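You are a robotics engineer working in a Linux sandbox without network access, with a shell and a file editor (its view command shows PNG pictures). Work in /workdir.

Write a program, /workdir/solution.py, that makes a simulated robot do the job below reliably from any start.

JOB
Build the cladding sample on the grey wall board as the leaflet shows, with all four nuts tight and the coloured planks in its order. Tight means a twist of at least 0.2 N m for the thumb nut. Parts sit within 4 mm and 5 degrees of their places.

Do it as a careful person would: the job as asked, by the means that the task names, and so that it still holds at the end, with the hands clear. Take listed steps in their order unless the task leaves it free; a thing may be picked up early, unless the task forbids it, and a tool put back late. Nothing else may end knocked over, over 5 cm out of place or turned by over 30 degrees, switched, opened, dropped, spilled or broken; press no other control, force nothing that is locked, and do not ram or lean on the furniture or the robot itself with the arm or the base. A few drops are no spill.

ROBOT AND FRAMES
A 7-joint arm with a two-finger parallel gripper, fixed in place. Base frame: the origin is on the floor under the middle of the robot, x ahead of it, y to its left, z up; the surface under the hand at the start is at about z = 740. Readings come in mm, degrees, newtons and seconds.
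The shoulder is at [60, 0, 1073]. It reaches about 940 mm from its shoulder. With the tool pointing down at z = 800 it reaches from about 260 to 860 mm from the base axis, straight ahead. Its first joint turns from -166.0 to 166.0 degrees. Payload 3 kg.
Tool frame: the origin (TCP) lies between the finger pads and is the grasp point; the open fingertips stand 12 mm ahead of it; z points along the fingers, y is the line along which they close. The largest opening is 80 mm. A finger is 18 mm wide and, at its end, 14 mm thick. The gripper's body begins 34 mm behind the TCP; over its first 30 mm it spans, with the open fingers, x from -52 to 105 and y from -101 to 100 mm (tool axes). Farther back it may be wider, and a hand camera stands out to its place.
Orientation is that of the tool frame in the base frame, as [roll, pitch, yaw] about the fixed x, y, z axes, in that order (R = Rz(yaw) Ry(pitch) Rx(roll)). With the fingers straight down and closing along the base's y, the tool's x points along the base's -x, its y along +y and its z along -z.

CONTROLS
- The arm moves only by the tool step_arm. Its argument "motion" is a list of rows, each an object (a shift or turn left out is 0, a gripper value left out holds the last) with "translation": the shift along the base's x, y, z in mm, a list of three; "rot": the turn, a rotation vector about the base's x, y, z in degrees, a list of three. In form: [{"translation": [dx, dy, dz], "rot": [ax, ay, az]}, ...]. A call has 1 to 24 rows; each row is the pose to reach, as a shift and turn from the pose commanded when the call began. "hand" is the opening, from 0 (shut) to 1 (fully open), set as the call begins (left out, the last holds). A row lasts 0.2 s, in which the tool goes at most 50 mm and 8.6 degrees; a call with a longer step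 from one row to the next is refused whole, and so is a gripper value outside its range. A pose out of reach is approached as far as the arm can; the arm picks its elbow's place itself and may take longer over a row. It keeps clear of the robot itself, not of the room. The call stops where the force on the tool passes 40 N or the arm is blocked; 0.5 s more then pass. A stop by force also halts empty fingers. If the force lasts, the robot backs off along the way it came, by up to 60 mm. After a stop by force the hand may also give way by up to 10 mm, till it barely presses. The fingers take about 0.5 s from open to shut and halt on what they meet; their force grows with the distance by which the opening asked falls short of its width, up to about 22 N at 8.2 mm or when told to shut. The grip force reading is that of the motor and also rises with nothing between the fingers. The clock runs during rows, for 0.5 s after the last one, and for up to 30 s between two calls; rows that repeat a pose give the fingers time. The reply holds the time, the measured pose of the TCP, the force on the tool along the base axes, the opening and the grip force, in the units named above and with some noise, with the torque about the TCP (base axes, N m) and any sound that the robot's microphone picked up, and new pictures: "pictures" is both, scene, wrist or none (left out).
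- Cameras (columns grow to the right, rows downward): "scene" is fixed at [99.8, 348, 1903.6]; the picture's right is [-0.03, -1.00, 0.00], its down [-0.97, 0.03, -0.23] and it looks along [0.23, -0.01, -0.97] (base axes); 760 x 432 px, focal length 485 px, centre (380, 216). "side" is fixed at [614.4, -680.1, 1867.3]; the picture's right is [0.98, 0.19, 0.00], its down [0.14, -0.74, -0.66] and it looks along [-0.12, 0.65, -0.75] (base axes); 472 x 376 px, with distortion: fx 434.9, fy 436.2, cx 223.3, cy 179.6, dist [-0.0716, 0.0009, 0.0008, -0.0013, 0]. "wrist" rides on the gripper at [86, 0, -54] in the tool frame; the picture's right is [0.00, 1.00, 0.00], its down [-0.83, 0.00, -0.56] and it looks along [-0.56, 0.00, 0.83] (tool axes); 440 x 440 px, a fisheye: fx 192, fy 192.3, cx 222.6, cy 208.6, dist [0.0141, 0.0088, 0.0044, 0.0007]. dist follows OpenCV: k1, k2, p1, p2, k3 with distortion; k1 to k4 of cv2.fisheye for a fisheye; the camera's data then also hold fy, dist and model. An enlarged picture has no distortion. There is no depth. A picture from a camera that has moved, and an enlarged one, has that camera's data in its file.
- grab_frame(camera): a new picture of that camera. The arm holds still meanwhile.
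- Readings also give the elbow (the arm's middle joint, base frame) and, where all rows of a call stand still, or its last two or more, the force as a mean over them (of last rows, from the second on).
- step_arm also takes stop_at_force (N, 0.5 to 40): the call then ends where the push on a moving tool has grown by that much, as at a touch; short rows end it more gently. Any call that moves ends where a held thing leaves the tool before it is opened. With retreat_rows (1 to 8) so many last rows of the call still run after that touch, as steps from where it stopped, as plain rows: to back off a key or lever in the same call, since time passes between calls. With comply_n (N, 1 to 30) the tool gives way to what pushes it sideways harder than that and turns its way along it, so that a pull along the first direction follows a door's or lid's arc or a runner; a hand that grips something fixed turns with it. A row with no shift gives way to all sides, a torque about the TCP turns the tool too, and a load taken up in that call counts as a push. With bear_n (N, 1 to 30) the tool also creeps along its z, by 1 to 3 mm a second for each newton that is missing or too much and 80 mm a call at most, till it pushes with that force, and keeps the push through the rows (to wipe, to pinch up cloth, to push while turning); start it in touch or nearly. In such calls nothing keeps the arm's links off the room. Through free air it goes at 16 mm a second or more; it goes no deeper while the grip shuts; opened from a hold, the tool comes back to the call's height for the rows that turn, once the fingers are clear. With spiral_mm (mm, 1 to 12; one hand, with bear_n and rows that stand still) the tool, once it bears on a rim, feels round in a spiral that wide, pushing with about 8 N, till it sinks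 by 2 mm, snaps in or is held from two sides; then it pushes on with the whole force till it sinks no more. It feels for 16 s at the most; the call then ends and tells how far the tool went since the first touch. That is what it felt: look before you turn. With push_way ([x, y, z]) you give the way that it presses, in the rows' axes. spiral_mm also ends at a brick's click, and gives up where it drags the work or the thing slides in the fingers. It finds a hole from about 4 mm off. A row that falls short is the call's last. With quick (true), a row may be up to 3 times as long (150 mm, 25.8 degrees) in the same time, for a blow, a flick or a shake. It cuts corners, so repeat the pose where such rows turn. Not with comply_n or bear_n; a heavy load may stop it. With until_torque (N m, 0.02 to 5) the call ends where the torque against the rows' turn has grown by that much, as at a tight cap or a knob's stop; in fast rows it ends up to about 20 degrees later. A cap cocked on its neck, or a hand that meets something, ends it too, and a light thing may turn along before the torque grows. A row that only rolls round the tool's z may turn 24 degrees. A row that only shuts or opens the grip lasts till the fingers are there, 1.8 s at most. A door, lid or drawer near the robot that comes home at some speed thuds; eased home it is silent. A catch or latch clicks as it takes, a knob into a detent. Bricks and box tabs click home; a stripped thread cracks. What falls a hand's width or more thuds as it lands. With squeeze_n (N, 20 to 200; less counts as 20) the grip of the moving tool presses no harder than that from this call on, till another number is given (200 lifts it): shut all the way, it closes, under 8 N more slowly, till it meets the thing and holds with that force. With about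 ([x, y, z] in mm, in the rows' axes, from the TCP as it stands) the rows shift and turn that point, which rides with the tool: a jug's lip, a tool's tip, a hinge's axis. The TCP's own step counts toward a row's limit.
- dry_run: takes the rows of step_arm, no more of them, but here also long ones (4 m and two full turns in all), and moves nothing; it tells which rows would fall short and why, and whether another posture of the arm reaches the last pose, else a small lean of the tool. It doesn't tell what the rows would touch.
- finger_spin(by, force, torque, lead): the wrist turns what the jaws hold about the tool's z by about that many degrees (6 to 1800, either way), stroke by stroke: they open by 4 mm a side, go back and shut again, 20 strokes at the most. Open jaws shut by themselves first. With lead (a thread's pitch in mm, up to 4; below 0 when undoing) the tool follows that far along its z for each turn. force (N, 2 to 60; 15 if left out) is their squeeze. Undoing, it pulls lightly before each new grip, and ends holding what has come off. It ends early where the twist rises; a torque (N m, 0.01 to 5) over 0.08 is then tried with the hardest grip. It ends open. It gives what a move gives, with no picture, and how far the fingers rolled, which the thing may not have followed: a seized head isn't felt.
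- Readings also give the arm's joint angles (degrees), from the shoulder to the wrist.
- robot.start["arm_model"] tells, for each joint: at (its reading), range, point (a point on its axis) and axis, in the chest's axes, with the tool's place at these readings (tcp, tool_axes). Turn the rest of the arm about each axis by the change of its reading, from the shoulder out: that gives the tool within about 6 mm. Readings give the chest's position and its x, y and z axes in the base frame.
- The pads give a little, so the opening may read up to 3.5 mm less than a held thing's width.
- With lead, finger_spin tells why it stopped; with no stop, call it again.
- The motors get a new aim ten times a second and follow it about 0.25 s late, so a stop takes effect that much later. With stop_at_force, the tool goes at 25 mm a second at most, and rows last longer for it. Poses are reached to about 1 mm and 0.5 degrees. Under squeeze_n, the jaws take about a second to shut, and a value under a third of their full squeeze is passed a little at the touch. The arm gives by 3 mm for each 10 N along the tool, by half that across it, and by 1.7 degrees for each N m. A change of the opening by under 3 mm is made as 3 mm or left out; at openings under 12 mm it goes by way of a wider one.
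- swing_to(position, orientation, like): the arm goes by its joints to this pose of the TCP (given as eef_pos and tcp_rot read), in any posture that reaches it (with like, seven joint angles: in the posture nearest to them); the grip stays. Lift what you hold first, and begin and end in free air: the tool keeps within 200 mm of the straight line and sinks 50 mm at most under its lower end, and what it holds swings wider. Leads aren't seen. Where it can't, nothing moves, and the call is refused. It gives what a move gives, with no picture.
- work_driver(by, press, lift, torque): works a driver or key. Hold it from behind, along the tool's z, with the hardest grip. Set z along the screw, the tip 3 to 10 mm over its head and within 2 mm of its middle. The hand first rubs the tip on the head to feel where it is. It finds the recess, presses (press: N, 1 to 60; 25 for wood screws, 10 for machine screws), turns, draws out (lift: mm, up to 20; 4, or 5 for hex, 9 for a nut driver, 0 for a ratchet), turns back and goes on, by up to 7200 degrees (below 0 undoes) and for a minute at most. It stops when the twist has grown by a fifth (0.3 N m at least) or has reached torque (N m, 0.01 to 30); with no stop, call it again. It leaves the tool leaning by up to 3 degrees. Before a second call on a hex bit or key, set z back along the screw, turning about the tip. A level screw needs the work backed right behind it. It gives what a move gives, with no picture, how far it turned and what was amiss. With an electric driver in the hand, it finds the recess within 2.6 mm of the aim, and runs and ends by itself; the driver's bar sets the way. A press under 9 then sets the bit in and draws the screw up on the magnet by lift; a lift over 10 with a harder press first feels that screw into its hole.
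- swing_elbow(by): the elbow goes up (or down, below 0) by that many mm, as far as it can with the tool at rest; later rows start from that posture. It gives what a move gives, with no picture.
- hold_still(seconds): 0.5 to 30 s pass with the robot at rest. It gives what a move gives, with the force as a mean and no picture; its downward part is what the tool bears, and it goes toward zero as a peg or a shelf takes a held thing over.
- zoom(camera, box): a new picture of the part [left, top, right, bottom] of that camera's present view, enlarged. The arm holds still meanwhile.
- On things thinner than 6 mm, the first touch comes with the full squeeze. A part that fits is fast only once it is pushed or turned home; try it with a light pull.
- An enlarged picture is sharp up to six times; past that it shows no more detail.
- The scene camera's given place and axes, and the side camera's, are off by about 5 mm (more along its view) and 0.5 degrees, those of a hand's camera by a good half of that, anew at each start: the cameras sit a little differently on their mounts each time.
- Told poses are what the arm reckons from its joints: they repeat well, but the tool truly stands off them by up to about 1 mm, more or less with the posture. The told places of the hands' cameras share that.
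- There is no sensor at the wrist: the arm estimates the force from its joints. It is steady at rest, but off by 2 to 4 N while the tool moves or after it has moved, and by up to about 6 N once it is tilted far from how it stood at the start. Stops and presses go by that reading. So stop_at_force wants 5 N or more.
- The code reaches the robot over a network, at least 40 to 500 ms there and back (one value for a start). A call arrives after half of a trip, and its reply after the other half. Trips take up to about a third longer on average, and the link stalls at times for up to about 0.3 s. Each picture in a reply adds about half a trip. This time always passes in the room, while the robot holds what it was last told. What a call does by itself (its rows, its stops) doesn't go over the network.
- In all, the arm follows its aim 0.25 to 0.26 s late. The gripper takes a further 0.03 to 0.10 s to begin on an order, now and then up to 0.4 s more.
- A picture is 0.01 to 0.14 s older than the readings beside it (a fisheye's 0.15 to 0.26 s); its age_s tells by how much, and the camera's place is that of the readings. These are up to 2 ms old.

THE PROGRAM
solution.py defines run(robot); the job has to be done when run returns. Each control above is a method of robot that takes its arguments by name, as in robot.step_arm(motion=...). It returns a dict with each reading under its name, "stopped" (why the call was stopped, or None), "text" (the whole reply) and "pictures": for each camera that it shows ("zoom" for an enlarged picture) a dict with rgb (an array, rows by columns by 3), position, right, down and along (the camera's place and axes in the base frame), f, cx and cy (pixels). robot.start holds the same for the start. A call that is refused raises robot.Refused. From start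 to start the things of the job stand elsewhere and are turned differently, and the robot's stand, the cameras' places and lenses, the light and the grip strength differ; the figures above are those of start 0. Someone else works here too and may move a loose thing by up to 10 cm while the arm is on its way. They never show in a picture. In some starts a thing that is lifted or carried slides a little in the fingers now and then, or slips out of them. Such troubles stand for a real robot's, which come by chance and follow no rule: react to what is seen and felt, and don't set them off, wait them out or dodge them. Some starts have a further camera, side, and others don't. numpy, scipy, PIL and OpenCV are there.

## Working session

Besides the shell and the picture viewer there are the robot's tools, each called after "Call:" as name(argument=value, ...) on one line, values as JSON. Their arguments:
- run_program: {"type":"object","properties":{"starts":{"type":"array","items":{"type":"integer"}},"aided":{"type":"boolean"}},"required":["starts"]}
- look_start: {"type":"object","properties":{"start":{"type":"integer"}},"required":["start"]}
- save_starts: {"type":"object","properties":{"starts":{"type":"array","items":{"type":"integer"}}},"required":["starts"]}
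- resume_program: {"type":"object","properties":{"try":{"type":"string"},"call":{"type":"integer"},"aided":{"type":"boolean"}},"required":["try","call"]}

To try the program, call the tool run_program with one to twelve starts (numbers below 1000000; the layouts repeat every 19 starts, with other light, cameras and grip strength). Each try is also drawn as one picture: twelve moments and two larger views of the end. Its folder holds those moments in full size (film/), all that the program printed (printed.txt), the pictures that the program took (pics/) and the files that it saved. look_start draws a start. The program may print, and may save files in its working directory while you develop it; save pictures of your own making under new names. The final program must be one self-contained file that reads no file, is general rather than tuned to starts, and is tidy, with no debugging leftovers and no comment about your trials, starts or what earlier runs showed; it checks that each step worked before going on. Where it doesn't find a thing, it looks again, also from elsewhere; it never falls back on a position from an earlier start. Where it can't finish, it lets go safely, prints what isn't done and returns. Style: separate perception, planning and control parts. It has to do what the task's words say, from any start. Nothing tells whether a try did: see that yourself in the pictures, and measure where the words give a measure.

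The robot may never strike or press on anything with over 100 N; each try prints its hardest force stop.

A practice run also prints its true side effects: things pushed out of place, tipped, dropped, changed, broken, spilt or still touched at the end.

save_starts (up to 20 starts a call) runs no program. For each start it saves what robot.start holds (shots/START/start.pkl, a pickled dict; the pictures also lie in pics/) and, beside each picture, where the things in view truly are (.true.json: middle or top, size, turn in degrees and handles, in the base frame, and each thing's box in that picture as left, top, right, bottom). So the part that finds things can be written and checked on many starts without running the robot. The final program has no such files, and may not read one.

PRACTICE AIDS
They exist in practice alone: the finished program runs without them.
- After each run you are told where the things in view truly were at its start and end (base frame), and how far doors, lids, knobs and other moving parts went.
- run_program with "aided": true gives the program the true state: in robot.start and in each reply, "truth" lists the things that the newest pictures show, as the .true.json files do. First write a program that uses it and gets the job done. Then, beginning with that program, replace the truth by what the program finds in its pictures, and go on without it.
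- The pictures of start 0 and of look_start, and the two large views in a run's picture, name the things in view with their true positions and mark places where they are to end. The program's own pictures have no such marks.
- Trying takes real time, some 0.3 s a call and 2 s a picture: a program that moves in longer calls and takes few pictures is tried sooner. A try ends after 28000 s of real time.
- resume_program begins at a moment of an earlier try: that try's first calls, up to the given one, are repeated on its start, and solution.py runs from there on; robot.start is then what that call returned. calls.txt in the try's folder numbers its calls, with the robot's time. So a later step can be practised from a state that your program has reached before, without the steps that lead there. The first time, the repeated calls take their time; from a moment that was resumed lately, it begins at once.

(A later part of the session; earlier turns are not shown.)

```bash
cd /workdir; cat src/35_moves.py src/36_rescue.py src/38_seats.py
```

```text
# ======================================================================================
# Planning: how to take hold of a part, and where to take it
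# ======================================================================================

TILTS = {0: 0.0, 12: 0.6, -12: 0.9, 24: 2.0, -23: 2.4, 33: 3.0, -32: 3.6, 42: 4.5}
PRESS_TILTS = (0, 12, 22, 30, 37)
TIGHTEST = 1.5
NUT_OPENING = 32.0

# A grip's tool pose is in the base frame, and the held part's pose in the tool frame. The play is
# the room beside each open finger; the hand comes in from where it stands back by the stand-off.
Grip = namedtuple('Grip', 'tool held width play cost standoff', defaults=[25.0 * UP])
# A move takes a part to a target pose: a seat on the board, or (seat None) a spot on the table.
Move = namedtuple('Move', 'part grip target seat cost')
# A drag bears on a part with the shut fingers, in the grip's tool pose, and slides it along.
Drag = namedtuple('Drag', 'part grip slide cost')


def grips_on(part):
    """Grips on an upright part, none reaching below it, regardless of its neighbours."""
    floor = transform(part.pose, part.kind.shape.corners)[:, 2].min()
    tips = block_corners(finger_blocks(0.0)[0])
    grips = []
    for point, closing, width, cost in part.kind.pinches:
        line = part.pose[:3, :3] @ direction(closing)
        for side, tilt in itertools.product((-90.0, 90.0), TILTS):
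            tool = tool_pose(transform(part.pose, point), bearing(line) + side, tilt) @ shift(z=-5.0)
            tool = raised(tool, max(0.0, floor + 2.0 - transform(tool, tips)[:, 2].min()))
            grips.append(Grip(tool, inverse(tool) @ part.pose, width, None, cost + TILTS[tilt]))
    return within_reach(grips)


def within_reach(grips):
    loads = strain([grip.tool for grip in grips]) if grips else []
    return [grip._replace(cost=grip.cost + 2.0 * load ** 2)
            for grip, load in zip(grips, loads) if load <= 1.0]


def pin_pinch(bracket, tool):
    """The tool, turned as it is, with its fingertips astride the bracket's pin."""
    tool = moved_to(tool, transform(bracket, BRACKET_PIN) + 5.0 * UP) @ shift(z=-8.0)
    lowest = transform(tool, block_corners(finger_blocks(0.0)[0]))[:, 2].min()
    return raised(tool, transform(bracket, BRACKET_PIN)[2] + 2.0 - lowest)


def way_down(tool, standoff=25.0 * UP):
    return [shift(*offset) @ tool for offset in (
        0.0 * standoff, 0.5 * standoff, standoff, standoff + 22.0 * UP, standoff + 45.0 * UP)]


def room_for(tool, width, obstacles, widest=6.0, standoff=25.0 * UP, least=TIGHTEST):
    """The best play for the open fingers at this pose, and what its tightness costs."""
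    gap = Hand(width + 2 * widest).gap(way_down(tool, standoff), obstacles)
    play = float(np.clip((widest + gap) / 2, TIGHTEST, widest))
    if play < widest:
        narrower = Hand(width + 2 * play).gap(way_down(tool, standoff), obstacles)
        play, gap = (play, narrower) if narrower > gap + 0.1 else (widest, gap)
    room = min(gap, play)
    return play, (0.4 * max(0.0, 4.5 - room) ** 2 if room >= least else np.inf)


def free_grips(part, obstacles):
    """The grips for which the part's surroundings leave room, the best first."""
    grips, itself = [], Boxes([part.solid])
    for grip in grips_on(part):
        play, cost = room_for(grip.tool, grip.width, obstacles)
        if cost < np.inf and Boxes([(grip.tool, HAND_BODY)]).gap(itself) > 2.0:
            grips.append(grip._replace(play=play, cost=grip.cost + cost))
    return sorted(grips, key=lambda grip: grip.cost)


def turns_of(kind, pose):
    return [pose @ turn('z', 360.0 * i / kind.turns) for i in range(kind.turns)]


def travel_cost(start, goal):
    return (distance(start, goal) + 2.0 * abs(twist_of(start) - twist_of(goal))) / 600.0


def plan_direct(bench, part, seats, obstacles, tool_now=None):
    """The best move that takes the part to one of the seats in one grip, or None."""
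    options = []
    for grip, seat in itertools.product(free_grips(part, obstacles), seats):
        for target in turns_of(part.kind, bench.board @ seat):
            tool = target @ inverse(grip.held)
            if part.kind is not NUTS or tool[2, 2] < -0.999:
                cost = grip.cost + 0.5 * abs(twist_of(tool)) / 180.0
                cost += 0.0 if tool_now is None else travel_cost(tool_now, grip.tool)
                options.append((Move(part, grip, target, seat, cost), tool))
    loads = strain([tool for _, tool in options]) if options else []
    ranked = sorted(((move.cost + 3.0 * load ** 2, move, tool)
                     for (move, tool), load in zip(options, loads) if load <= 0.9), key=lambda o: o[0])
    best = Move(part, None, None, None, np.inf)
    for cost, move, tool in ranked:
        if cost >= best.cost:
            break
        cost += room_for(tool, move.grip.width, obstacles, 4.5, least=-0.5)[1]
        best = move._replace(cost=cost) if cost < best.cost else best
    return best if best.grip else None


def spots_for(bench, part, grips, obstacles, lie=None, margin=24.0, good=lambda target: True, tests=40):
    """The best move that sets the part down on a good spot with a free margin round it, or None.
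    The lie is the part's pose over the spot, but for a turn; it is upright if left out."""
    table, grips = bench.table, grips[:6]
    lie = turn('z', bearing(part.pose[:3, 0])) if lie is None else lie
    points = transform(table.pose, grid(table.half.max(), 30.0))
    radii = np.linalg.norm((points - SHOULDER)[:, :2], axis=1)
    points = points[table.holds(points, 45.0) & (radii > 330.0) & (radii < 770.0)]
    yaws = np.arange(-180.0, 180.0, 20.0)
    targets = np.array([flat(*point, yaw) @ lie for point in points for yaw in yaws])
    efforts = np.linalg.norm(points - part.pose[:3, 3], axis=1)[:, None] / 150.0 + np.abs(yaws) / 120.0
    tools = np.array([targets @ inverse(grip.held) for grip in grips])
    loads = strain(tools).reshape(len(tools), -1) if grips else np.zeros((0, len(targets)))
    costs = efforts.ravel() + 3.0 * loads ** 2 + np.array([grip.cost for grip in grips])[:, None]
    costs[loads > 0.9] = np.inf
    refused = set()
    for index in np.argsort(costs, axis=None)[:8000]:
        which, spot = np.unravel_index(index, costs.shape)
        if costs[which, spot] == np.inf or not tests:
            break
        if spot in refused:
            continue
        grip, target = grips[which], targets[spot]
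        if not _is_free(table, part.kind.shape, target, obstacles, margin):
            refused.add(spot)
        elif room_for(tools[which, spot], grip.width, obstacles, 4.5)[1] < 1.0:
            tests -= 1
            if good(target):
                return Move(part, grip, target, None, costs[which, spot])
            refused.add(spot)
    return None


def _is_free(table, shape, pose, obstacles, margin):
    level = flat(*pose[:2, 3], TABLE_Z, bearing(pose[:3, np.argmin(np.abs(pose[2, :2]))]))
    corners = transform(inverse(level) @ pose, shape.corners)
    low, high = corners.min(0), corners.max(0)
    space = (low[0] - margin, high[0] + margin, low[1] - margin, high[1] + margin, 1.0, high[2] + 30.0)
    return (table.holds(transform(pose, shape.corners), margin).all()
            and Boxes([(level, [space])]).gap(obstacles) > 0.0)


def plan_regrip(bench, part, seats):
    """A move to a spot on the table from where the part can go straight to a seat."""
    obstacles = bench.obstacles(without=[part])

    def good(target):
        move = plan_direct(bench, Part(part.kind, target), seats, obstacles)
        return move is not None and move.cost < 5.0

    return spots_for(bench, part, free_grips(part, obstacles), obstacles, good=good)


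def presses_on(part, obstacles):
    """Poses, as grips of no width, in which the shut fingertips bear on the part; the best first.
    Each comes with the point that it bears on."""
    tips = np.vstack([block_corners(block) for block in finger_blocks(0.0)[[0, 4]]])
    away, options = bearing(part.middle - SHOULDER), []
    for tilt, aside, roll in itertools.product(PRESS_TILTS, (0, -25, 25), range(0, 360, 30)):
        axes = turn('z', away + aside) @ turn('y', 180.0 - tilt) @ turn('z', roll - aside)
        corners = transform(axes, tips)
        lowest = corners[corners[:, 2] < corners[:, 2].min() + 1.0].mean(0)
        for point in transform(part.pose, np.reshape(part.kind.presses, (-1, 3))):
            cost = tilt / 30.0 + abs(axes[2, 1]) * 3.0 + np.linalg.norm(point - part.middle) / 60.0
            options.append((Grip(moved_to(axes, point - lowest), None, 0.0, 0.0, cost), point))
    loads = strain([press.tool for press, _ in options]) if options else []
    options = [(press._replace(cost=press.cost + 3.0 * load ** 2), point)
               for (press, point), load in zip(options, loads) if load <= 1.0]
    hand, itself = Hand(0.0), Boxes([part.solid])
    clear = ((press, point) for press, point in sorted(options, key=lambda option: option[0].cost)
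             if hand.gap(way_down(raised(press.tool, 5.0)), itself) > 4.0
             and hand.gap(way_down(press.tool), obstacles) > 5.0)
    return list(itertools.islice(clear, 25))


def along(pose, slide, count=9):
    return [shift(*part * slide) @ pose for part in np.linspace(0.0, 1.0, count)]


def stays_upright(part, point, slide):
    """Whether the part slides rather than tips over when it is dragged by this point."""
    centre = point + (point[2] - TABLE_Z) * (0.7 * unit(slide) - UP) + 3.0 * UP
    return blocks_hold(part.kind.shape.hull - (-3, 3, -3, 3, 0, 0),
                       transform(inverse(part.pose), [centre]))[0]


def plan_drag(bench, part, obstacles):
    """The best drag that takes the part to where it can be gripped better, or None."""
    presses, shape = presses_on(part, obstacles), part.kind.shape
    present = min((grip.cost for grip in free_grips(part, obstacles)), default=np.inf)
    needed = min(Boxes([(raised(part.pose, 5.0), shape.hull)]).gap(obstacles), 8.0) - 0.5
    best = Drag(part, None, None, np.inf)
    for length, heading in itertools.product((35, 60, 90, 125, 170), range(0, 360, 15)) if presses else ():
        slide = length * direction(heading)
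        swept = [(raised(pose, 5.0), shape.hull) for pose in along(part.pose, slide)]
        moved = Part(part.kind, shift(*slide) @ part.pose)
        effort = length / 70.0
        if (effort >= best.cost or Boxes(swept).gap(obstacles) < needed
                or not bench.table.holds(transform(moved.pose, shape.corners), 10.0).all()):
            continue
        grips = free_grips(moved, obstacles)
        for press, point in presses if grips and grips[0].cost < present - 1.0 else ():
            cost, tools = effort + grips[0].cost + press.cost, along(press.tool, slide)
            if cost >= best.cost:
                break
            if (stays_upright(part, point, slide) and strain(tools).max() <= 1.0
                    and Hand(0.0).gap(tools + way_down(tools[-1]), obstacles) > 5.0):
                best = Drag(part, press, slide, cost)
    return best if best.grip else None


def spaces_wanted(bench, part):
    """The spaces that the ways of getting at the part would take up if it had no neighbours."""
    fixed = bench.obstacles(without=bench.loose)
    for grip in (free_grips if part.is_upright else free_holds)(part, fixed)[:8]:
        yield Hand(grip.width + 2 * grip.play).boxes(way_down(grip.tool, grip.standoff))
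    drag = part.stands and plan_drag(bench, part, fixed)
    if drag:
        tools = along(drag.grip.tool, drag.slide)
        held = Part(part.kind, inverse(tools[0]) @ part.pose)
        yield Hand(FULL_OPENING, held).boxes(way_down(tools[0]) + tools + way_down(tools[-1]))


def plan_clearing(bench, part):
    """A move that takes away a neighbour which keeps the hand from the part."""
    for space in spaces_wanted(bench, part):
        for other in bench.loose:
            if other is part or not other.stands or space.gap(Boxes([other.solid])) > 8.0:
                continue
            obstacles = bench.obstacles(without=[other])
            move = spots_for(bench, other, free_grips(other, obstacles), obstacles, tests=1000,
                             good=lambda target: space.gap(Boxes([(target, other.kind.shape.hull)])) > 12.0)
            move = move or plan_drag(bench, other, obstacles)
            if move:
                return move
    return None


def plan_move(bench, kind, seats, tool_now):
    """The next move or drag toward getting a part of this kind onto one of the seats, or None."""
    rescues = (plan_rescue(bench, part, seats if part.kind is kind else []) for part in bench.fallen())
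    rescue = next(filter(None, rescues), None)
    if rescue:
        return rescue
    parts = sorted((part for part in bench.of_kind(kind) if part.stands),
                   key=lambda part: np.linalg.norm(part.middle - bench.hub))
    around = {part: bench.obstacles(without=[part]) for part in parts}
    direct = [plan_direct(bench, part, seats, around[part], tool_now) for part in parts]
    best = min(filter(None, direct), key=lambda move: move.cost, default=None)
    if best and best.cost < 7.0:
        return best
    regrips = (plan_regrip(bench, part, seats) for part in parts)
    drags = (plan_drag(bench, part, around[part]) for part in parts)
    clearings = (plan_clearing(bench, part) for part in parts + bench.fallen())
    return next(filter(None, itertools.chain(regrips, [best], drags, clearings)), None)


def plan_strokes(axis, obstacles):
    """The yaws, from first to last, between which the hand can best turn a nut clockwise."""
    yaws = bearing(axis - SHOULDER) + np.arange(160.0, -71.0, -10.0)
    tools = [tool_pose(axis, yaw) for yaw in yaws]
    free = [load <= 0.9 and Hand(NUT_OPENING).gap([tool], obstacles) > 2.0
            for tool, load in zip(tools, strain(tools))]
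    runs, count = ndimage.label(free)
    if not count:
        return None
    longest = yaws[runs == 1 + np.argmax(np.bincount(runs)[1:])]
    spare = max(0.0, longest[0] - longest[-1] - 180.0) / 2
    return longest[0] - spare, longest[-1] + spare


# ======================================================================================
# Planning: setting a fallen part back on its feet
# ======================================================================================

WAYS_UP = sphere(3000)
HOLD_TILTS = (0, 12, -12, 24, -22, 33, -30, 41)
LAYING_TILTS = (0, 15, -15, 28, -26, 38, -33, 46, -40, 54)
LAYING_ROLLS = (0, 12, -12, 24, -24)
HIGHEST_RELEASE = 30.0


def holds_on(part):
    """Grips on a part that lies any way. The fingers may close a little askew, and so turn it."""
    floor = transform(part.pose, part.kind.shape.skin)[:, 2].min()
    grips = []
    for (point, line, width), side in itertools.product(part.kind.holds, (-1.0, 1.0)):
        point, line = transform(part.pose, point), side * part.pose[:3, :3] @ line
        slope = np.degrees(np.arcsin(np.clip(line[2], -1.0, 1.0)))
        rolls = [roll for roll in {slope, 0.0, slope - 12.0, slope + 12.0, slope - 22.0, slope + 22.0}
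                 if abs(roll - slope) < 23.0 and abs(roll) < 33.0]
        for roll, tilt in itertools.product(rolls, HOLD_TILTS):
            tool = flat(*point, bearing(line) - 90.0) @ turn('x', roll) @ turn('y', 180.0 + tilt) @ shift(z=-5.0)
            slant = 12.0 * np.sin(np.radians(abs(roll - slope)))
            tips = np.vstack([block_corners(block) for block in finger_blocks(width + 2 * slant + 8.0)[[0, 4]]])
            tool = raised(tool, max(0.0, floor + 2.0 - transform(tool, tips)[:, 2].min()))
            aside, _, depth = transform(inverse(tool), point)
            if depth < FINGER_TIP - 0.5 and abs(aside) < 8.0:
                turned = about(point, turn_between(line, tool[:3, 1])) @ part.pose
                held = inverse(tool) @ turned
                held[1, 3] -= transform(inverse(tool), point)[1]
                cost = (abs(tilt) / 14.0 + abs(roll) / 20.0 + abs(roll - slope) / 8.0 + (depth - 5.0) / 5.0
                        + np.linalg.norm(point - transform(part.pose, part.kind.shape.mass_centre)) / 35.0)
                grips.append(Grip(tool, held, width, slant, cost, -28.0 * tool[:3, 2]))
    return within_reach(grips)


def free_holds(part, obstacles):
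    """The holds for which the part itself and its surroundings leave room, the best first."""
    grips, blocks = [], part.kind.shape.blocks
    for grip in holds_on(part):
        if Boxes([(np.eye(4), finger_blocks(grip.width + 2.0))]).gap(Boxes([(grip.held, blocks)])) < 0.5:
            continue
        play, cost = room_for(grip.tool, grip.width + 2 * grip.play, obstacles, 5.0, grip.standoff)
        hand = Hand(grip.width + 2 * (grip.play + play))
        if (cost < np.inf and hand.opening <= FULL_OPENING
                and hand.gap(way_down(grip.tool, grip.standoff), Boxes([(part.pose, blocks)])) > 1.0):
            grips.append(grip._replace(play=grip.play + play, cost=grip.cost + cost))
    return sorted(grips, key=lambda grip: grip.cost)


@functools.cache
def toppling(kind):
    """For each of the ways up in which a part may be let go on the table: how far from upright
    it may at worst come to rest, and how far it topples on the way."""
    ups, arms = WAYS_UP, kind.shape.mass_centre - kind.shape.skin
    for _ in range(300):
        arm = arms[(ups @ arms.T).argmax(1)]
        ups = unit(ups - np.radians(0.7) * _across(arm, ups))
    leans = np.degrees(np.arccos(np.clip(np.abs(ups[:, 2]) if kind.two_faced else ups[:, 2], -1, 1)))
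    near = WAYS_UP @ WAYS_UP.T > np.cos(np.radians(6.0))
    return (near * leans).max(1), np.degrees(np.arccos(np.clip(_dot(ups, WAYS_UP)[:, 0], -1, 1)))


def ways_to_lay(kind, grip):
    """The cheapest poses over a spot in which to let go of a part in this grip, with their costs.
    A small part that cannot be set upright at once is left to topple toward it."""
    heading = turn('z', tool_yaw(grip.tool))
    tools = [heading @ turn('x', roll) @ turn('y', 180.0 + tilt)
             for roll, tilt in itertools.product(LAYING_ROLLS, LAYING_TILTS)]
    tools.append(turn_between((grip.tool @ grip.held)[:3, 2], UP) @ moved_to(grip.tool, 0.0))
    tools = np.array(tools)
    poses = tools @ grip.held
    lowest = (poses[:, 2, :3] @ kind.shape.skin.T).min(1) + poses[:, 2, 3]
    drops = np.maximum(0.0, lowest + 2.0 - Hand(grip.width + 9.0).lowest(tools))
    leans, falls = (values[(poses[:, 2, :3] @ WAYS_UP.T).argmax(1)] for values in toppling(kind))
    costs = (leans / 5.0 + falls / (0.5 if kind.is_long else 15.0) + drops / 5.0
             + 4.0 * (1.0 + tools[:, 2, 2]) + 3.0 * np.abs(tools[:, 2, 1]))
    costs[(drops > HIGHEST_RELEASE) | (tools[:, 2, 2] > -0.45)] = np.inf
    return [(costs[i], shift(*-transform(poses[i], kind.shape.middle)[:2], drops[i] - lowest[i]) @ poses[i])
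            for i in np.argsort(costs)[:4] if costs[i] < np.inf]


def plan_laying(bench, part, grips, obstacles):
    """The move that best lays the part on the table in one of these grips, or None."""
    options = [(grip.cost + cost, grip, lie) for grip in grips
               for cost, lie in ways_to_lay(part.kind, grip)]
    options.sort(key=lambda option: option[0])
    for _, grip, lie in options[:12] + options[12::max(1, len(options) // 20)]:
        if lie[2, 2] > 0.99 or not part.kind.is_long:
            move = spots_for(bench, part, [grip], obstacles, lie, 24.0 if lie[2, 2] > 0.99 else 40.0)
        else:
            move = spots_for(bench, part, [grip], obstacles, lie, 40.0, lambda target: plan_tipping(
                bench, Part(part.kind, plainest(part.kind, target)), obstacles))
        if move:
            return move
    return None


def plan_tipping(bench, part, obstacles):
    """A drag by the edge of its top that tips a long part over, toward upright; or None."""
    kind, corners = part.kind, transform(part.pose, part.kind.shape.corners)
    height = corners[:, 2].max() - TABLE_Z
    if not kind.is_long or height > 55.0 or np.ptp(np.sort(corners[:, 2])[:4]) > 6.0 or corners[:, 2].min() > TABLE_Z + 3.0:
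        return None
    drags = []
    for side, back in itertools.product((-90.0, 90.0), (0.0, 180.0)):
        ahead = direction(bearing(part.pose[:3, 0]) + side)
        foot = np.r_[part.middle[:2], TABLE_Z] + ahead * ((corners - part.middle) @ ahead).max()
        tipped = plainest(kind, about(foot, turn_between(UP, ahead)) @ part.pose)
        tool = tool_pose(foot + 3.0 * ahead + (height + FINGER_TIP) * UP, bearing(ahead) + back)
        slide = (height + 12.0) * ahead
        tools = way_down(tool) + along(tool, slide - height * UP) + way_down(shift(*slide) @ tool)
        load = strain(tools).max()
        if (tipped[2, 2] > part.pose[2, 2] + 0.5 and load < 0.9 and Hand(0.0).gap(tools, obstacles) > 2.5
                and _is_free(bench.table, kind.shape, tipped, obstacles, 12.0)):
            drags.append(Drag(part, Grip(tool, None, 0.0, 0.0, load), slide, load))
    return min(drags, key=lambda drag: drag.cost, default=None)


def plan_way_out(hand, tool, obstacles):
    """The sideways shift after which a fallen part can be lifted without catching under anything."""
    def merit(slide):
        lifted = [raised(shift(*slide) @ tool, height) for height in range(5, 65, 5)]
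        return (min(hand.gap(along(raised(tool, 3.0), slide), obstacles), 1.0)
                + min(hand.gap(lifted, obstacles), 2.5) - np.linalg.norm(slide) / 30.0)

    return max((length * direction(heading) for length in (0, 8, 16, 30) for heading in range(0, 360, 30)),
               key=merit)


def plan_rescue(bench, part, seats):
    """The next move for a fallen part, or None: to a seat if it is upright, or else to the table."""
    obstacles, move = bench.obstacles(without=[part]), None
    if part.is_upright:
        seats = [seat for seat in seats if lies_on(part, bench.board @ seat)] or seats
        move = (plan_direct(bench, part, seats, obstacles)
                or spots_for(bench, part, free_grips(part, obstacles), obstacles))
    return (move or plan_tipping(bench, part, obstacles)
            or plan_laying(bench, part, free_holds(part, obstacles), obstacles))


# ======================================================================================
# Planning: where the parts belong
# ======================================================================================

NUT_SEAT_Z = 14.0
SEAT_TOLERANCE = 3.8


def _spanning(first, second, height):
    """The pose midway between two points, with its x running from the first to the second."""
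    return flat(*((first + second) / 2)[:2], height, bearing(second - first))


def _fitted_points(bench, kind, point):
    return [transform(part.pose, point) for part in bench.fitted if part.kind is kind]


def all_seats(bench, kind, order):
    """The seats for a kind of part in the board's frame, true to the parts that carry it."""
    if kind is PADS:
        return [flat(i * STUD_X, j * 89.0, 0.0, 90.0 - j * 90.0) for i, j in CORNERS]
    if kind is BRACKETS:
        return [flat(i * STUD_X, j * 75.5, 10.0, 90.0 - j * 90.0) for i, j in CORNERS]
    if kind is NUTS:
        return [shift(i * STUD_X, j * STUD_Y, STUD_HEIGHT) for i, j in CORNERS]
    if kind is SLABS:
        return [np.eye(4)]
    if kind is RAILS:
        pins = sorted(_fitted_points(bench, BRACKETS, BRACKET_PIN), key=lambda pin: pin[0])
        return [_spanning(*(pin for pin in pins if side * pin[1] > 0), 50.0) for side in (-1, 1)]
    rails = sorted(_fitted_points(bench, RAILS, (0.0, 0.0, 0.0)), key=lambda middle: middle[1])
    return [shift(x=PLANK_PLACES[order.index(kind)]) @ _spanning(*rails, 60.0)]


def open_seats(bench, kind, order):
    return [seat for seat in all_seats(bench, kind, order)
            if not any(part.kind is kind and distance(part.pose, seat) < 25.0 for part in bench.fitted)]


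def lies_on(part, seat):
    """Whether the part is on this seat; a nut may be anywhere on its stud."""
    if part.kind is NUTS:
        aside, below = np.linalg.norm((part.pose - seat)[:2, 3]), (seat - part.pose)[2, 3]
        return part.is_upright and aside < 2.0 and below > -2.0
    return min(part.kind.shape.stray(part.pose, pose) for pose in turns_of(part.kind, seat)) < SEAT_TOLERANCE
```

```bash
cd /workdir; cat src/60_handling.py src/70_job.py
```

```text
# ======================================================================================
# Control: taking parts, seating them, and screwing nuts down
# ======================================================================================

HOVER = 70.0
TOUCH, GENTLE_TOUCH = 10.0, 7.0


class Handler:
    """Carries out planned moves, checking each stage of them."""

    def __init__(self, scout):
        self.scout, self.arm, self.bench = scout, scout.arm, scout.bench

    def hover_over(self, grip):
        hand = Hand(grip.width + 2 * grip.play)
        ready = shift(*grip.standoff) @ grip.tool
        self.scout.go(clear_above(ready, hand, self.bench.obstacles(), HOVER - 25.0), hand.opening)

    def rise(self, least=HOVER):
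        """Goes straight up until there is room all round."""
        arm = self.arm
        least = min(least, HIGHEST - arm.aim[2, 3])
        target = clear_above(arm.aim, arm.hand, self.bench.obstacles(), least)
        caught = arm.feel(raised(arm.aim, min(least, 12.0)), 2 * TOUCH)
        if caught and arm.held:
            part = arm.held_at(arm.pose)
            self.let_go()
            raise Mislaid(f'the {part.kind.name} cannot be lifted', part)
        if caught or arm.travel([target], 20.0):
            raise Setback('the hand is caught')

    def grasp(self, part, grip):
        """Closes the fingers on a part that the hand hovers over."""
        arm, kind = self.arm, part.kind
        ready, width = shift(*grip.standoff) @ grip.tool, grip.width - kind.give
        self._come_down(ready, 0.0)
        if not arm.feel(grip.tool, TOUCH) or distance(arm.pose, grip.tool) < 2.5:
            arm.set_opening(width if kind.give else 0.0)
            if arm.bears_on(max(width - 4.5, 0.3 * width)) and arm.width < width + 3.0:
                self.bench.loose.remove(part)
                arm.held = Part(kind, grip.held)
                return
            arm.set_opening(grip.width + 2 * grip.play)
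        arm.feel(ready, 2 * TOUCH)
        raise Mislaid(f'the fingers did not get hold of the {kind.name}', part)

    def take(self, move):
        arm = self.arm
        self.grasp(move.part, move.grip)
        if not move.part.stands:
            slide = plan_way_out(arm.hand, arm.aim, self.bench.obstacles())
            arm.travel([raised(arm.aim, 3.0)])
            arm.feel(shift(*slide) @ arm.aim, TOUCH)
        self.rise(25.0)

    def drag(self, drag):
        arm, part, tool = self.arm, drag.part, drag.grip.tool
        self._come_down(tool, 15.0)
        if not arm.feel(raised(tool, -8.0), GENTLE_TOUCH, 2.0) or distance(arm.pose, tool) > 5.0:
            raise Mislaid(f'the fingers did not find the top of the {part.kind.name}', part)
        start = arm.pose
        arm.follow([arm.aim] * 3 + along(arm.aim, drag.slide, 21), bear_n=9.0, push_way=[0.0, 0.0, -1.0])
        part.pose = shift(*(arm.pose - start)[:2, 3]) @ part.pose
        if not part.stands:
            raise Mislaid(f'the {part.kind.name} was tipped over', part)
        self.rise()
        self.scout.inspect(part)

    def set_down(self, target):
        """Puts the held part on the table, or as near to that as the hand can come."""
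        arm, kind = self.arm, self.arm.held.kind
        self._carry_over(target, 25.0)
        view = arm.look(transform(arm.pose @ arm.held.pose, kind.shape.corners))
        fit = locate_in_hand(view, arm.held, arm.width)
        if fit.support > LEAST_SUPPORT:
            arm.held.pose = fit.pose
        tool = target @ inverse(arm.held.pose)
        if strain([tool])[0] < 1.0 and Hand(arm.width).gap([tool], self.bench.obstacles()) > 1.0:
            arm.travel([raised(tool, 20.0)], 10.0)
        lowest = min(transform(arm.aim @ arm.held.pose, kind.shape.skin)[:, 2].min(),
                     Hand(arm.width + 9.0).lowest(arm.aim) + 1.0)
        arm.feel(raised(arm.aim, TABLE_Z - lowest - 2.0), GENTLE_TOUCH, 3.0)
        part = arm.held_at(arm.pose)
        part.pose = plainest(kind, part.pose)
        self.let_go()
        if abs(arm.aim[2, 1]) > 0.05 or not part.stands:
            arm.feel(arm.aim @ shift(z=-30.0), 2 * TOUCH)
            raise Mislaid(f'the {kind.name} was left to settle', part)
        self.bench.loose.append(part)
        self.rise()
        if not self.scout.inspect(part):
            raise Mislaid(f'the {kind.name} does not stand where it was put', part)

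    def put_aside(self):
        """Sets the held part down on the nearest free spot."""
        arm = self.arm
        self.rise(25.0)
        part, grip = arm.held_at(arm.aim), Grip(arm.aim, arm.held.pose, arm.width, 4.5, 0.0)
        move = plan_laying(self.bench, part, [grip], self.bench.obstacles())
        if move is None:
            raise Unfinished(f'there is no room to set the {part.kind.name} down')
        self.set_down(move.target)

    def let_go(self):
        arm = self.arm
        width = arm.width + 1.0 + arm.held.kind.give
        play = room_for(arm.pose, width, self.bench.obstacles(), 4.5)[0]
        arm.set_opening(width + 2 * play)

    def seat(self, seat):
        """Lowers the held part onto its seat, which is given in the board's frame."""
        arm, kind = self.arm, self.arm.held.kind
        for searching in (False, False, True, False, True, True):
            self._carry_over(self.bench.board @ seat, kind.entry + 20.0)
            goal = self._sight(seat)
            self._come_down(goal, kind.entry + 4.0)
            arm.feel(raised(goal, -2.0), GENTLE_TOUCH, 2.0)
            if searching and arm.pose[2, 3] > goal[2, 3] + 2.5:
                arm.search_hole()
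            if arm.pose[2, 3] < goal[2, 3] + 2.5:
                return
            arm.travel([raised(goal, kind.entry + 8.0)], 8.0)
        raise Setback(f'the {kind.name} does not go onto its seat')

    def check_seated(self, part, seat):
        """Checks from above that the fitted part lies on its seat."""
        fit, = self.scout.measure_on_board([part], (3.0, 3.0, 0.0, 0.0, 0.0, 3.0))
        if fit.support < 0.58 or not lies_on(Part(part.kind, fit.pose), seat):
            raise Setback(f'the {part.kind.name} does not lie on its seat')
        part.pose = flat(*fit.pose[:2, 3], seat[2, 3], bearing(fit.pose[:3, 0]))

    def square_up(self, bracket, seat):
        """A bracket has some play on its seat, and more at its pin than the rail allows for.
        Pinches the pin to its place until it is there."""
        arm, bench = self.arm, self.bench
        for _ in range(5):
            fit, = self.scout.measure_on_board([bracket], (1.0, 1.0, 0.0, 0.0, 0.0, 2.0))
            bracket.pose = fit.pose
            if abs(transform(inverse(seat) @ bracket.pose, BRACKET_PIN)[0]) < 0.45:
                return
            tool = pin_pinch(bench.board @ seat, arm.aim)
            arm.set_opening(16.0)
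            self._come_down(tool, 12.0)
            arm.feel(tool, GENTLE_TOUCH, 3.0)
            arm.settle(tool)
            arm.set_opening(0.0)
            arm.set_opening(16.0)
            self.rise(55.0)

    def _carry_over(self, target, height):
        arm = self.arm
        tool = target @ inverse(arm.held.pose)
        self.scout.go(clear_above(tool, arm.hand, self.bench.obstacles(), height))

    def _sight(self, seat):
        """The tool's pose that puts the held part on the seat, from one view of them both."""
        arm, held = self.arm, self.arm.held
        view = self.scout.look_at_seat(held.kind, seat)
        fit = locate_in_hand(view, held, arm.width)
        if fit.support < LEAST_SUPPORT:
            raise Setback(f'the {held.kind.name} cannot be made out between the fingers')
        held.pose = fit.pose
        board = self.scout.sight_board(view, [(view.tool @ held.pose, held.kind.shape.hull)])
        goal = board @ seat @ inverse(held.pose)
        if strain([goal])[0] > 1.0 or Hand(arm.width).gap(way_down(goal), self.bench.obstacles()) < 0.0:
            raise Setback(f'the {held.kind.name} has slid too far between the fingers')
        return goal

    def _come_down(self, tool, height):
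        """Comes to so high over the tool pose from straight above, and trims the aim there."""
        arm = self.arm
        above = raised(tool, arm.aim[2, 3] - tool[2, 3])
        poses = between(arm.aim, above, 5.0) + between(above, raised(tool, height), 5.0)
        if arm.follow(poses, stop_at_force=TOUCH) and arm.feel(poses[-1], TOUCH):
            raise Setback('the hand struck something on its way down')
        arm.trim()


class NutDriver:
    """Screws a nut down its stud with the fingers, stroke by stroke."""

    GRIP_HEIGHT = 22.0
    TIGHT = 0.26

    def __init__(self, scout, stud, obstacles):
        self.scout, self.arm, self.bench = scout, scout.arm, scout.bench
        self.nut = Part(NUTS, stud.copy())
        self.axis = (self.bench.board @ stud)[:3, 3]
        lowest = transform(self.bench.board, (*stud[:2, 3], NUT_SEAT_Z + self.GRIP_HEIGHT))
        yaws = plan_strokes(lowest, obstacles)
        if yaws is None or yaws[0] - yaws[1] < 40.0:
            raise Setback('there is no room to turn the nut')
        self.first, self.last = yaws

    def starting_seat(self):
        """The nut's pose on top of the stud with the hand at the start of a stroke."""
        held = tool_pose(self.axis, self.first) @ self.arm.held.pose
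        return inverse(self.bench.board) @ flat(*self.axis, bearing(held[:3, 0]))

    def starting_grip(self, nut):
        """The grip, at the start of a stroke, on a nut that is on the stud already."""
        tool = tool_pose(nut.pose[:3, 3] + self.GRIP_HEIGHT * UP, self.first)
        return Grip(tool, inverse(tool) @ nut.pose, NUT_OPENING - 5.0, 2.5, 0.0)

    def start(self):
        """Turns the held nut onto the thread while bearing on it, unless it is well on already."""
        arm = self.arm
        middle = arm.held_at(arm.aim).pose[:3, 3]
        if middle[2] > self.axis[2] - 4.0:
            turns = np.linspace(0.0, self.last - self.first, int((self.first - self.last) / TURN_PER_ROW) + 2)
            arm.follow([about(middle, turn('z', angle)) @ arm.aim for angle in turns], bear_n=6.0)
        self.nut.pose[2, 3] += min(0.0, middle[2] - self.axis[2])
        self.axis = arm.held_at(arm.pose).pose[:3, 3]
        arm.set_opening(NUT_OPENING)

    def run_down(self):
        """Spins the nut until it is nearly on the bracket."""
        per_stroke = STUD_PITCH * (self.first - self.last) / 360.0
        stalls = 0
        while stalls < 3:
            before = self.nut.pose[2, 3]
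            left = self._measure() - NUT_SEAT_Z
            if left < 0.6 + per_stroke:
                return
            stalls += self.nut.pose[2, 3] > before - 0.3
            for _ in range(min(6, int((left - 0.6) / per_stroke))):
                self._swing(self.first, NUT_OPENING)
                self.axis[2] -= per_stroke
                self._swing(self.last, 0.0)
            self.arm.set_opening(NUT_OPENING)
        raise Setback('the nut does not run down its stud')

    def tighten(self):
        """Turns slowly until the nut has twice stood firm against a twist beyond the one asked."""
        arm, firm = self.arm, 0
        for _ in range(int(1500.0 / (self.first - self.last)) + 4):
            self._swing(self.first, NUT_OPENING)
            arm.set_opening(0.0)
            stopped = arm.move(tool_pose(self._grip_point(), self.last), until_torque=self.TIGHT + 0.06 * firm)
            arm.set_opening(NUT_OPENING)
            firm += bool(stopped)
            if firm == 2:
                return
        if not firm:
            raise Setback('the nut does not get tight')

    def _grip_point(self):
        return self.axis + self.GRIP_HEIGHT * UP

    def _swing(self, yaw, opening):
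        """Gives the fingers time to open or shut, then turns the hand quickly to the yaw."""
        arm = self.arm
        now = wrap(tool_yaw(arm.aim), (self.first + self.last) / 2)
        yaws = np.linspace(now, yaw, int(abs(yaw - now) / 20.0) + 2)[1:]
        poses = [arm.aim] * 2 + [tool_pose(self._grip_point(), angle) for angle in yaws]
        if arm.follow(poses + poses[-1:], opening, quick=True):
            arm.set_opening(NUT_OPENING)
            raise Setback('the hand was stopped while turning the nut')

    def _measure(self):
        """The nut's height over the board."""
        fit, = self.scout.measure_on_board([self.nut], (0.3, 0.3, 4.0, 0.0, 0.0, 0.0))
        if fit.support < LEAST_SUPPORT:
            raise Setback('the nut is not on its stud')
        self.nut.pose[2, 3] = fit.pose[2, 3]
        self.axis[2] = (self.bench.board @ self.nut.pose)[2, 3]
        return fit.pose[2, 3]


# ======================================================================================
# The job
# ======================================================================================

TRIES_PER_PART = 20


class Job:
    """Takes the leaflet's steps in their order."""

    def __init__(self, robot):
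        self.arm = Arm(robot)
        self.scout = Scout(self.arm)
        self.order = self.handler = self.bench = None

    def do(self):
        for tries_left in (2, 1, 0):
            try:
                self.order = self.scout.open_up()
                break
            except (Setback, Unfinished):
                if not tries_left:
                    raise
        self.bench, self.handler = self.scout.bench, Handler(self.scout)
        self.build()

    @property
    def steps(self):
        return [PADS, BRACKETS, NUTS, SLABS, RAILS, *(self.order or PLANKS)]

    def build(self):
        for _ in range(3):
            for kind in self.steps:
                while self.bench.unfitted(kind):
                    self._fit_one(kind)
            try:
                self._check_planks()
                self.scout.withdraw()
                return
            except Setback as setback:
                self._recover(setback)
        raise Unfinished('the last look at the planks was not satisfactory')

    def give_up(self, reason):
        """Lets go safely, takes the hand away, and tells what is not done."""
        if self.handler:
                if self.arm.held:
                    self.handler.put_aside()
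                if self.arm.held:
                    self.arm.feel(raised(self.arm.aim, TABLE_Z - self.arm.aim[2, 3]), GENTLE_TOUCH)
                    self.handler.let_go()
                self.handler.rise()
                self.scout.withdraw()
        counts = [(self.bench.unfitted(kind) if self.bench else kind.count, kind) for kind in self.steps]
        left = ', '.join(f'{count} x {kind.name}' for count, kind in counts if count)
        print(f'The job is not done: {reason}. Not fitted: {left or "nothing"}.')

    def _fit_one(self, kind):
        wanted = self.bench.unfitted(kind)
        for _ in range(TRIES_PER_PART):
            try:
                self._advance(kind)
            except Setback as setback:
                self._recover(setback)
            if self.bench.unfitted(kind) < wanted:
                return
        raise Unfinished(f'a {kind.name} could not be fitted')

    def _plan(self, kind):
        bench, scout = self.bench, self.scout
        if not bench.of_kind(kind):
            scout.search(kinds=[kind])
        if not bench.of_kind(kind):
            scout.hunt(kind)
        move = plan_move(bench, kind, open_seats(bench, kind, self.order), self.arm.aim)
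        if move is None:
            raise Unfinished(f'a {kind.name} lies where the hand cannot get at it')
        return move

    def _approach(self, kind):
        """The next move, planned from a close look at its part, with the hand over that part."""
        move, looked_twice = self._plan(kind), False
        for _ in range(6):
            self.handler.hover_over(move.grip)
            part, former = self.scout.inspect(move.part), move.grip.tool
            move = self._plan(kind)
            if move.part is part:
                alike = distance(move.grip.tool, former) < 20.0 and angle_between(move.grip.tool, former) < 10.0
                if alike or looked_twice:
                    self.handler.hover_over(move.grip)
                    return move
                looked_twice = True
        raise Setback(f'no {kind.name} was found where it was expected')

    def _advance(self, kind):
        if self.arm.is_contorted:
            self.scout.withdraw()
        move = self._approach(kind)
        if isinstance(move, Drag):
            self.handler.drag(move)
        elif move.seat is None:
            self.handler.take(move)
            self.handler.set_down(move.target)
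        elif kind is NUTS:
            self._screw_on(move)
        else:
            self._put_on(move)

    @contextlib.contextmanager
    def _on_trial(self, part):
        """After a setback in here, this part on the board has to be looked for afresh."""
        try:
            yield
        except Setback:
            self.bench.doubt(part)
            raise

    def _put_on(self, move):
        bench, handler = self.bench, self.handler
        seat = inverse(bench.board) @ move.target
        part = Part(move.part.kind, seat)
        there_already = lies_on(move.part, move.target)
        if there_already:
            bench.loose.remove(move.part)
        else:
            handler.take(move)
            handler.seat(seat)
            handler.let_go()
        bench.fitted.append(part)
        with self._on_trial(part):
            handler.rise(0.0 if there_already else HOVER)
            handler.check_seated(part, seat)
            if part.kind is BRACKETS:
                handler.square_up(part, seat)

    def _screw_on(self, move):
        bench, handler = self.bench, self.handler
        driver = NutDriver(self.scout, move.seat, bench.obstacles(without=[move.part]))
        if lies_on(move.part, bench.board @ move.seat):
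            grip = driver.starting_grip(move.part)
            handler.hover_over(grip)
            handler.grasp(move.part, grip)
        else:
            handler.take(move)
            handler.seat(driver.starting_seat())
        driver.start()
        with self._on_trial(driver.nut):
            driver.run_down()
            driver.tighten()
        nut = Part(NUTS, moved_to(move.seat, (*move.seat[:2, 3], NUT_SEAT_Z)))
        bench.fitted.append(nut)
        handler.rise()
        bracket = min((part for part in bench.fitted if part.kind is BRACKETS),
                      key=lambda part: distance(part.pose, nut.pose))
        fit, _ = self.scout.measure_on_board([bracket, nut], (1.0, 1.0, 0.5, 0.0, 0.0, 2.0))
        if fit.support > LEAST_SUPPORT:
            bracket.pose = flat(*fit.pose[:2, 3], bracket.pose[2, 3], bearing(fit.pose[:3, 0]))

    def _check_planks(self):
        """Looks once more at each plank, as fitting a later one may have disturbed it."""
        bench = self.bench
        for part in [part for part in bench.fitted if part.kind in PLANKS]:
            above = transform(bench.board, part.middle) + 100.0 * UP
            self.scout.go_near(tool_pose(above, bearing(above - SHOULDER) + twist_of(self.arm.aim)))
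            with self._on_trial(part):
                self.handler.check_seated(part, all_seats(bench, part.kind, self.order)[0])

    def _recover(self, setback):
        """Frees the hand, and finds the board and all that was mislaid."""
        bench, scout = self.bench, self.scout
        for _ in range(6):
            if isinstance(setback, Mislaid):
                bench.mislay(setback.part)
            try:
                if self.arm.held:
                    self.handler.put_aside()
                self.handler.rise()
                if not bench.mislaid:
                    bench.take_in(self.arm.look())
                if self.arm.is_contorted:
                    scout.withdraw()
                scout.relocate_board()
                while bench.mislaid:
                    if bench.mislaid[0].kind in bench.missing():
                        scout.hunt(bench.mislaid[0].kind)
                    bench.vanished.append(bench.mislaid.pop(0))
                return
            except Setback as other:
                setback = other
        raise Unfinished(str(setback))


def run(robot):
    job = Job(robot)
    try:
        job.do()
    except Exception as reason:
        job.give_up(reason)
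```

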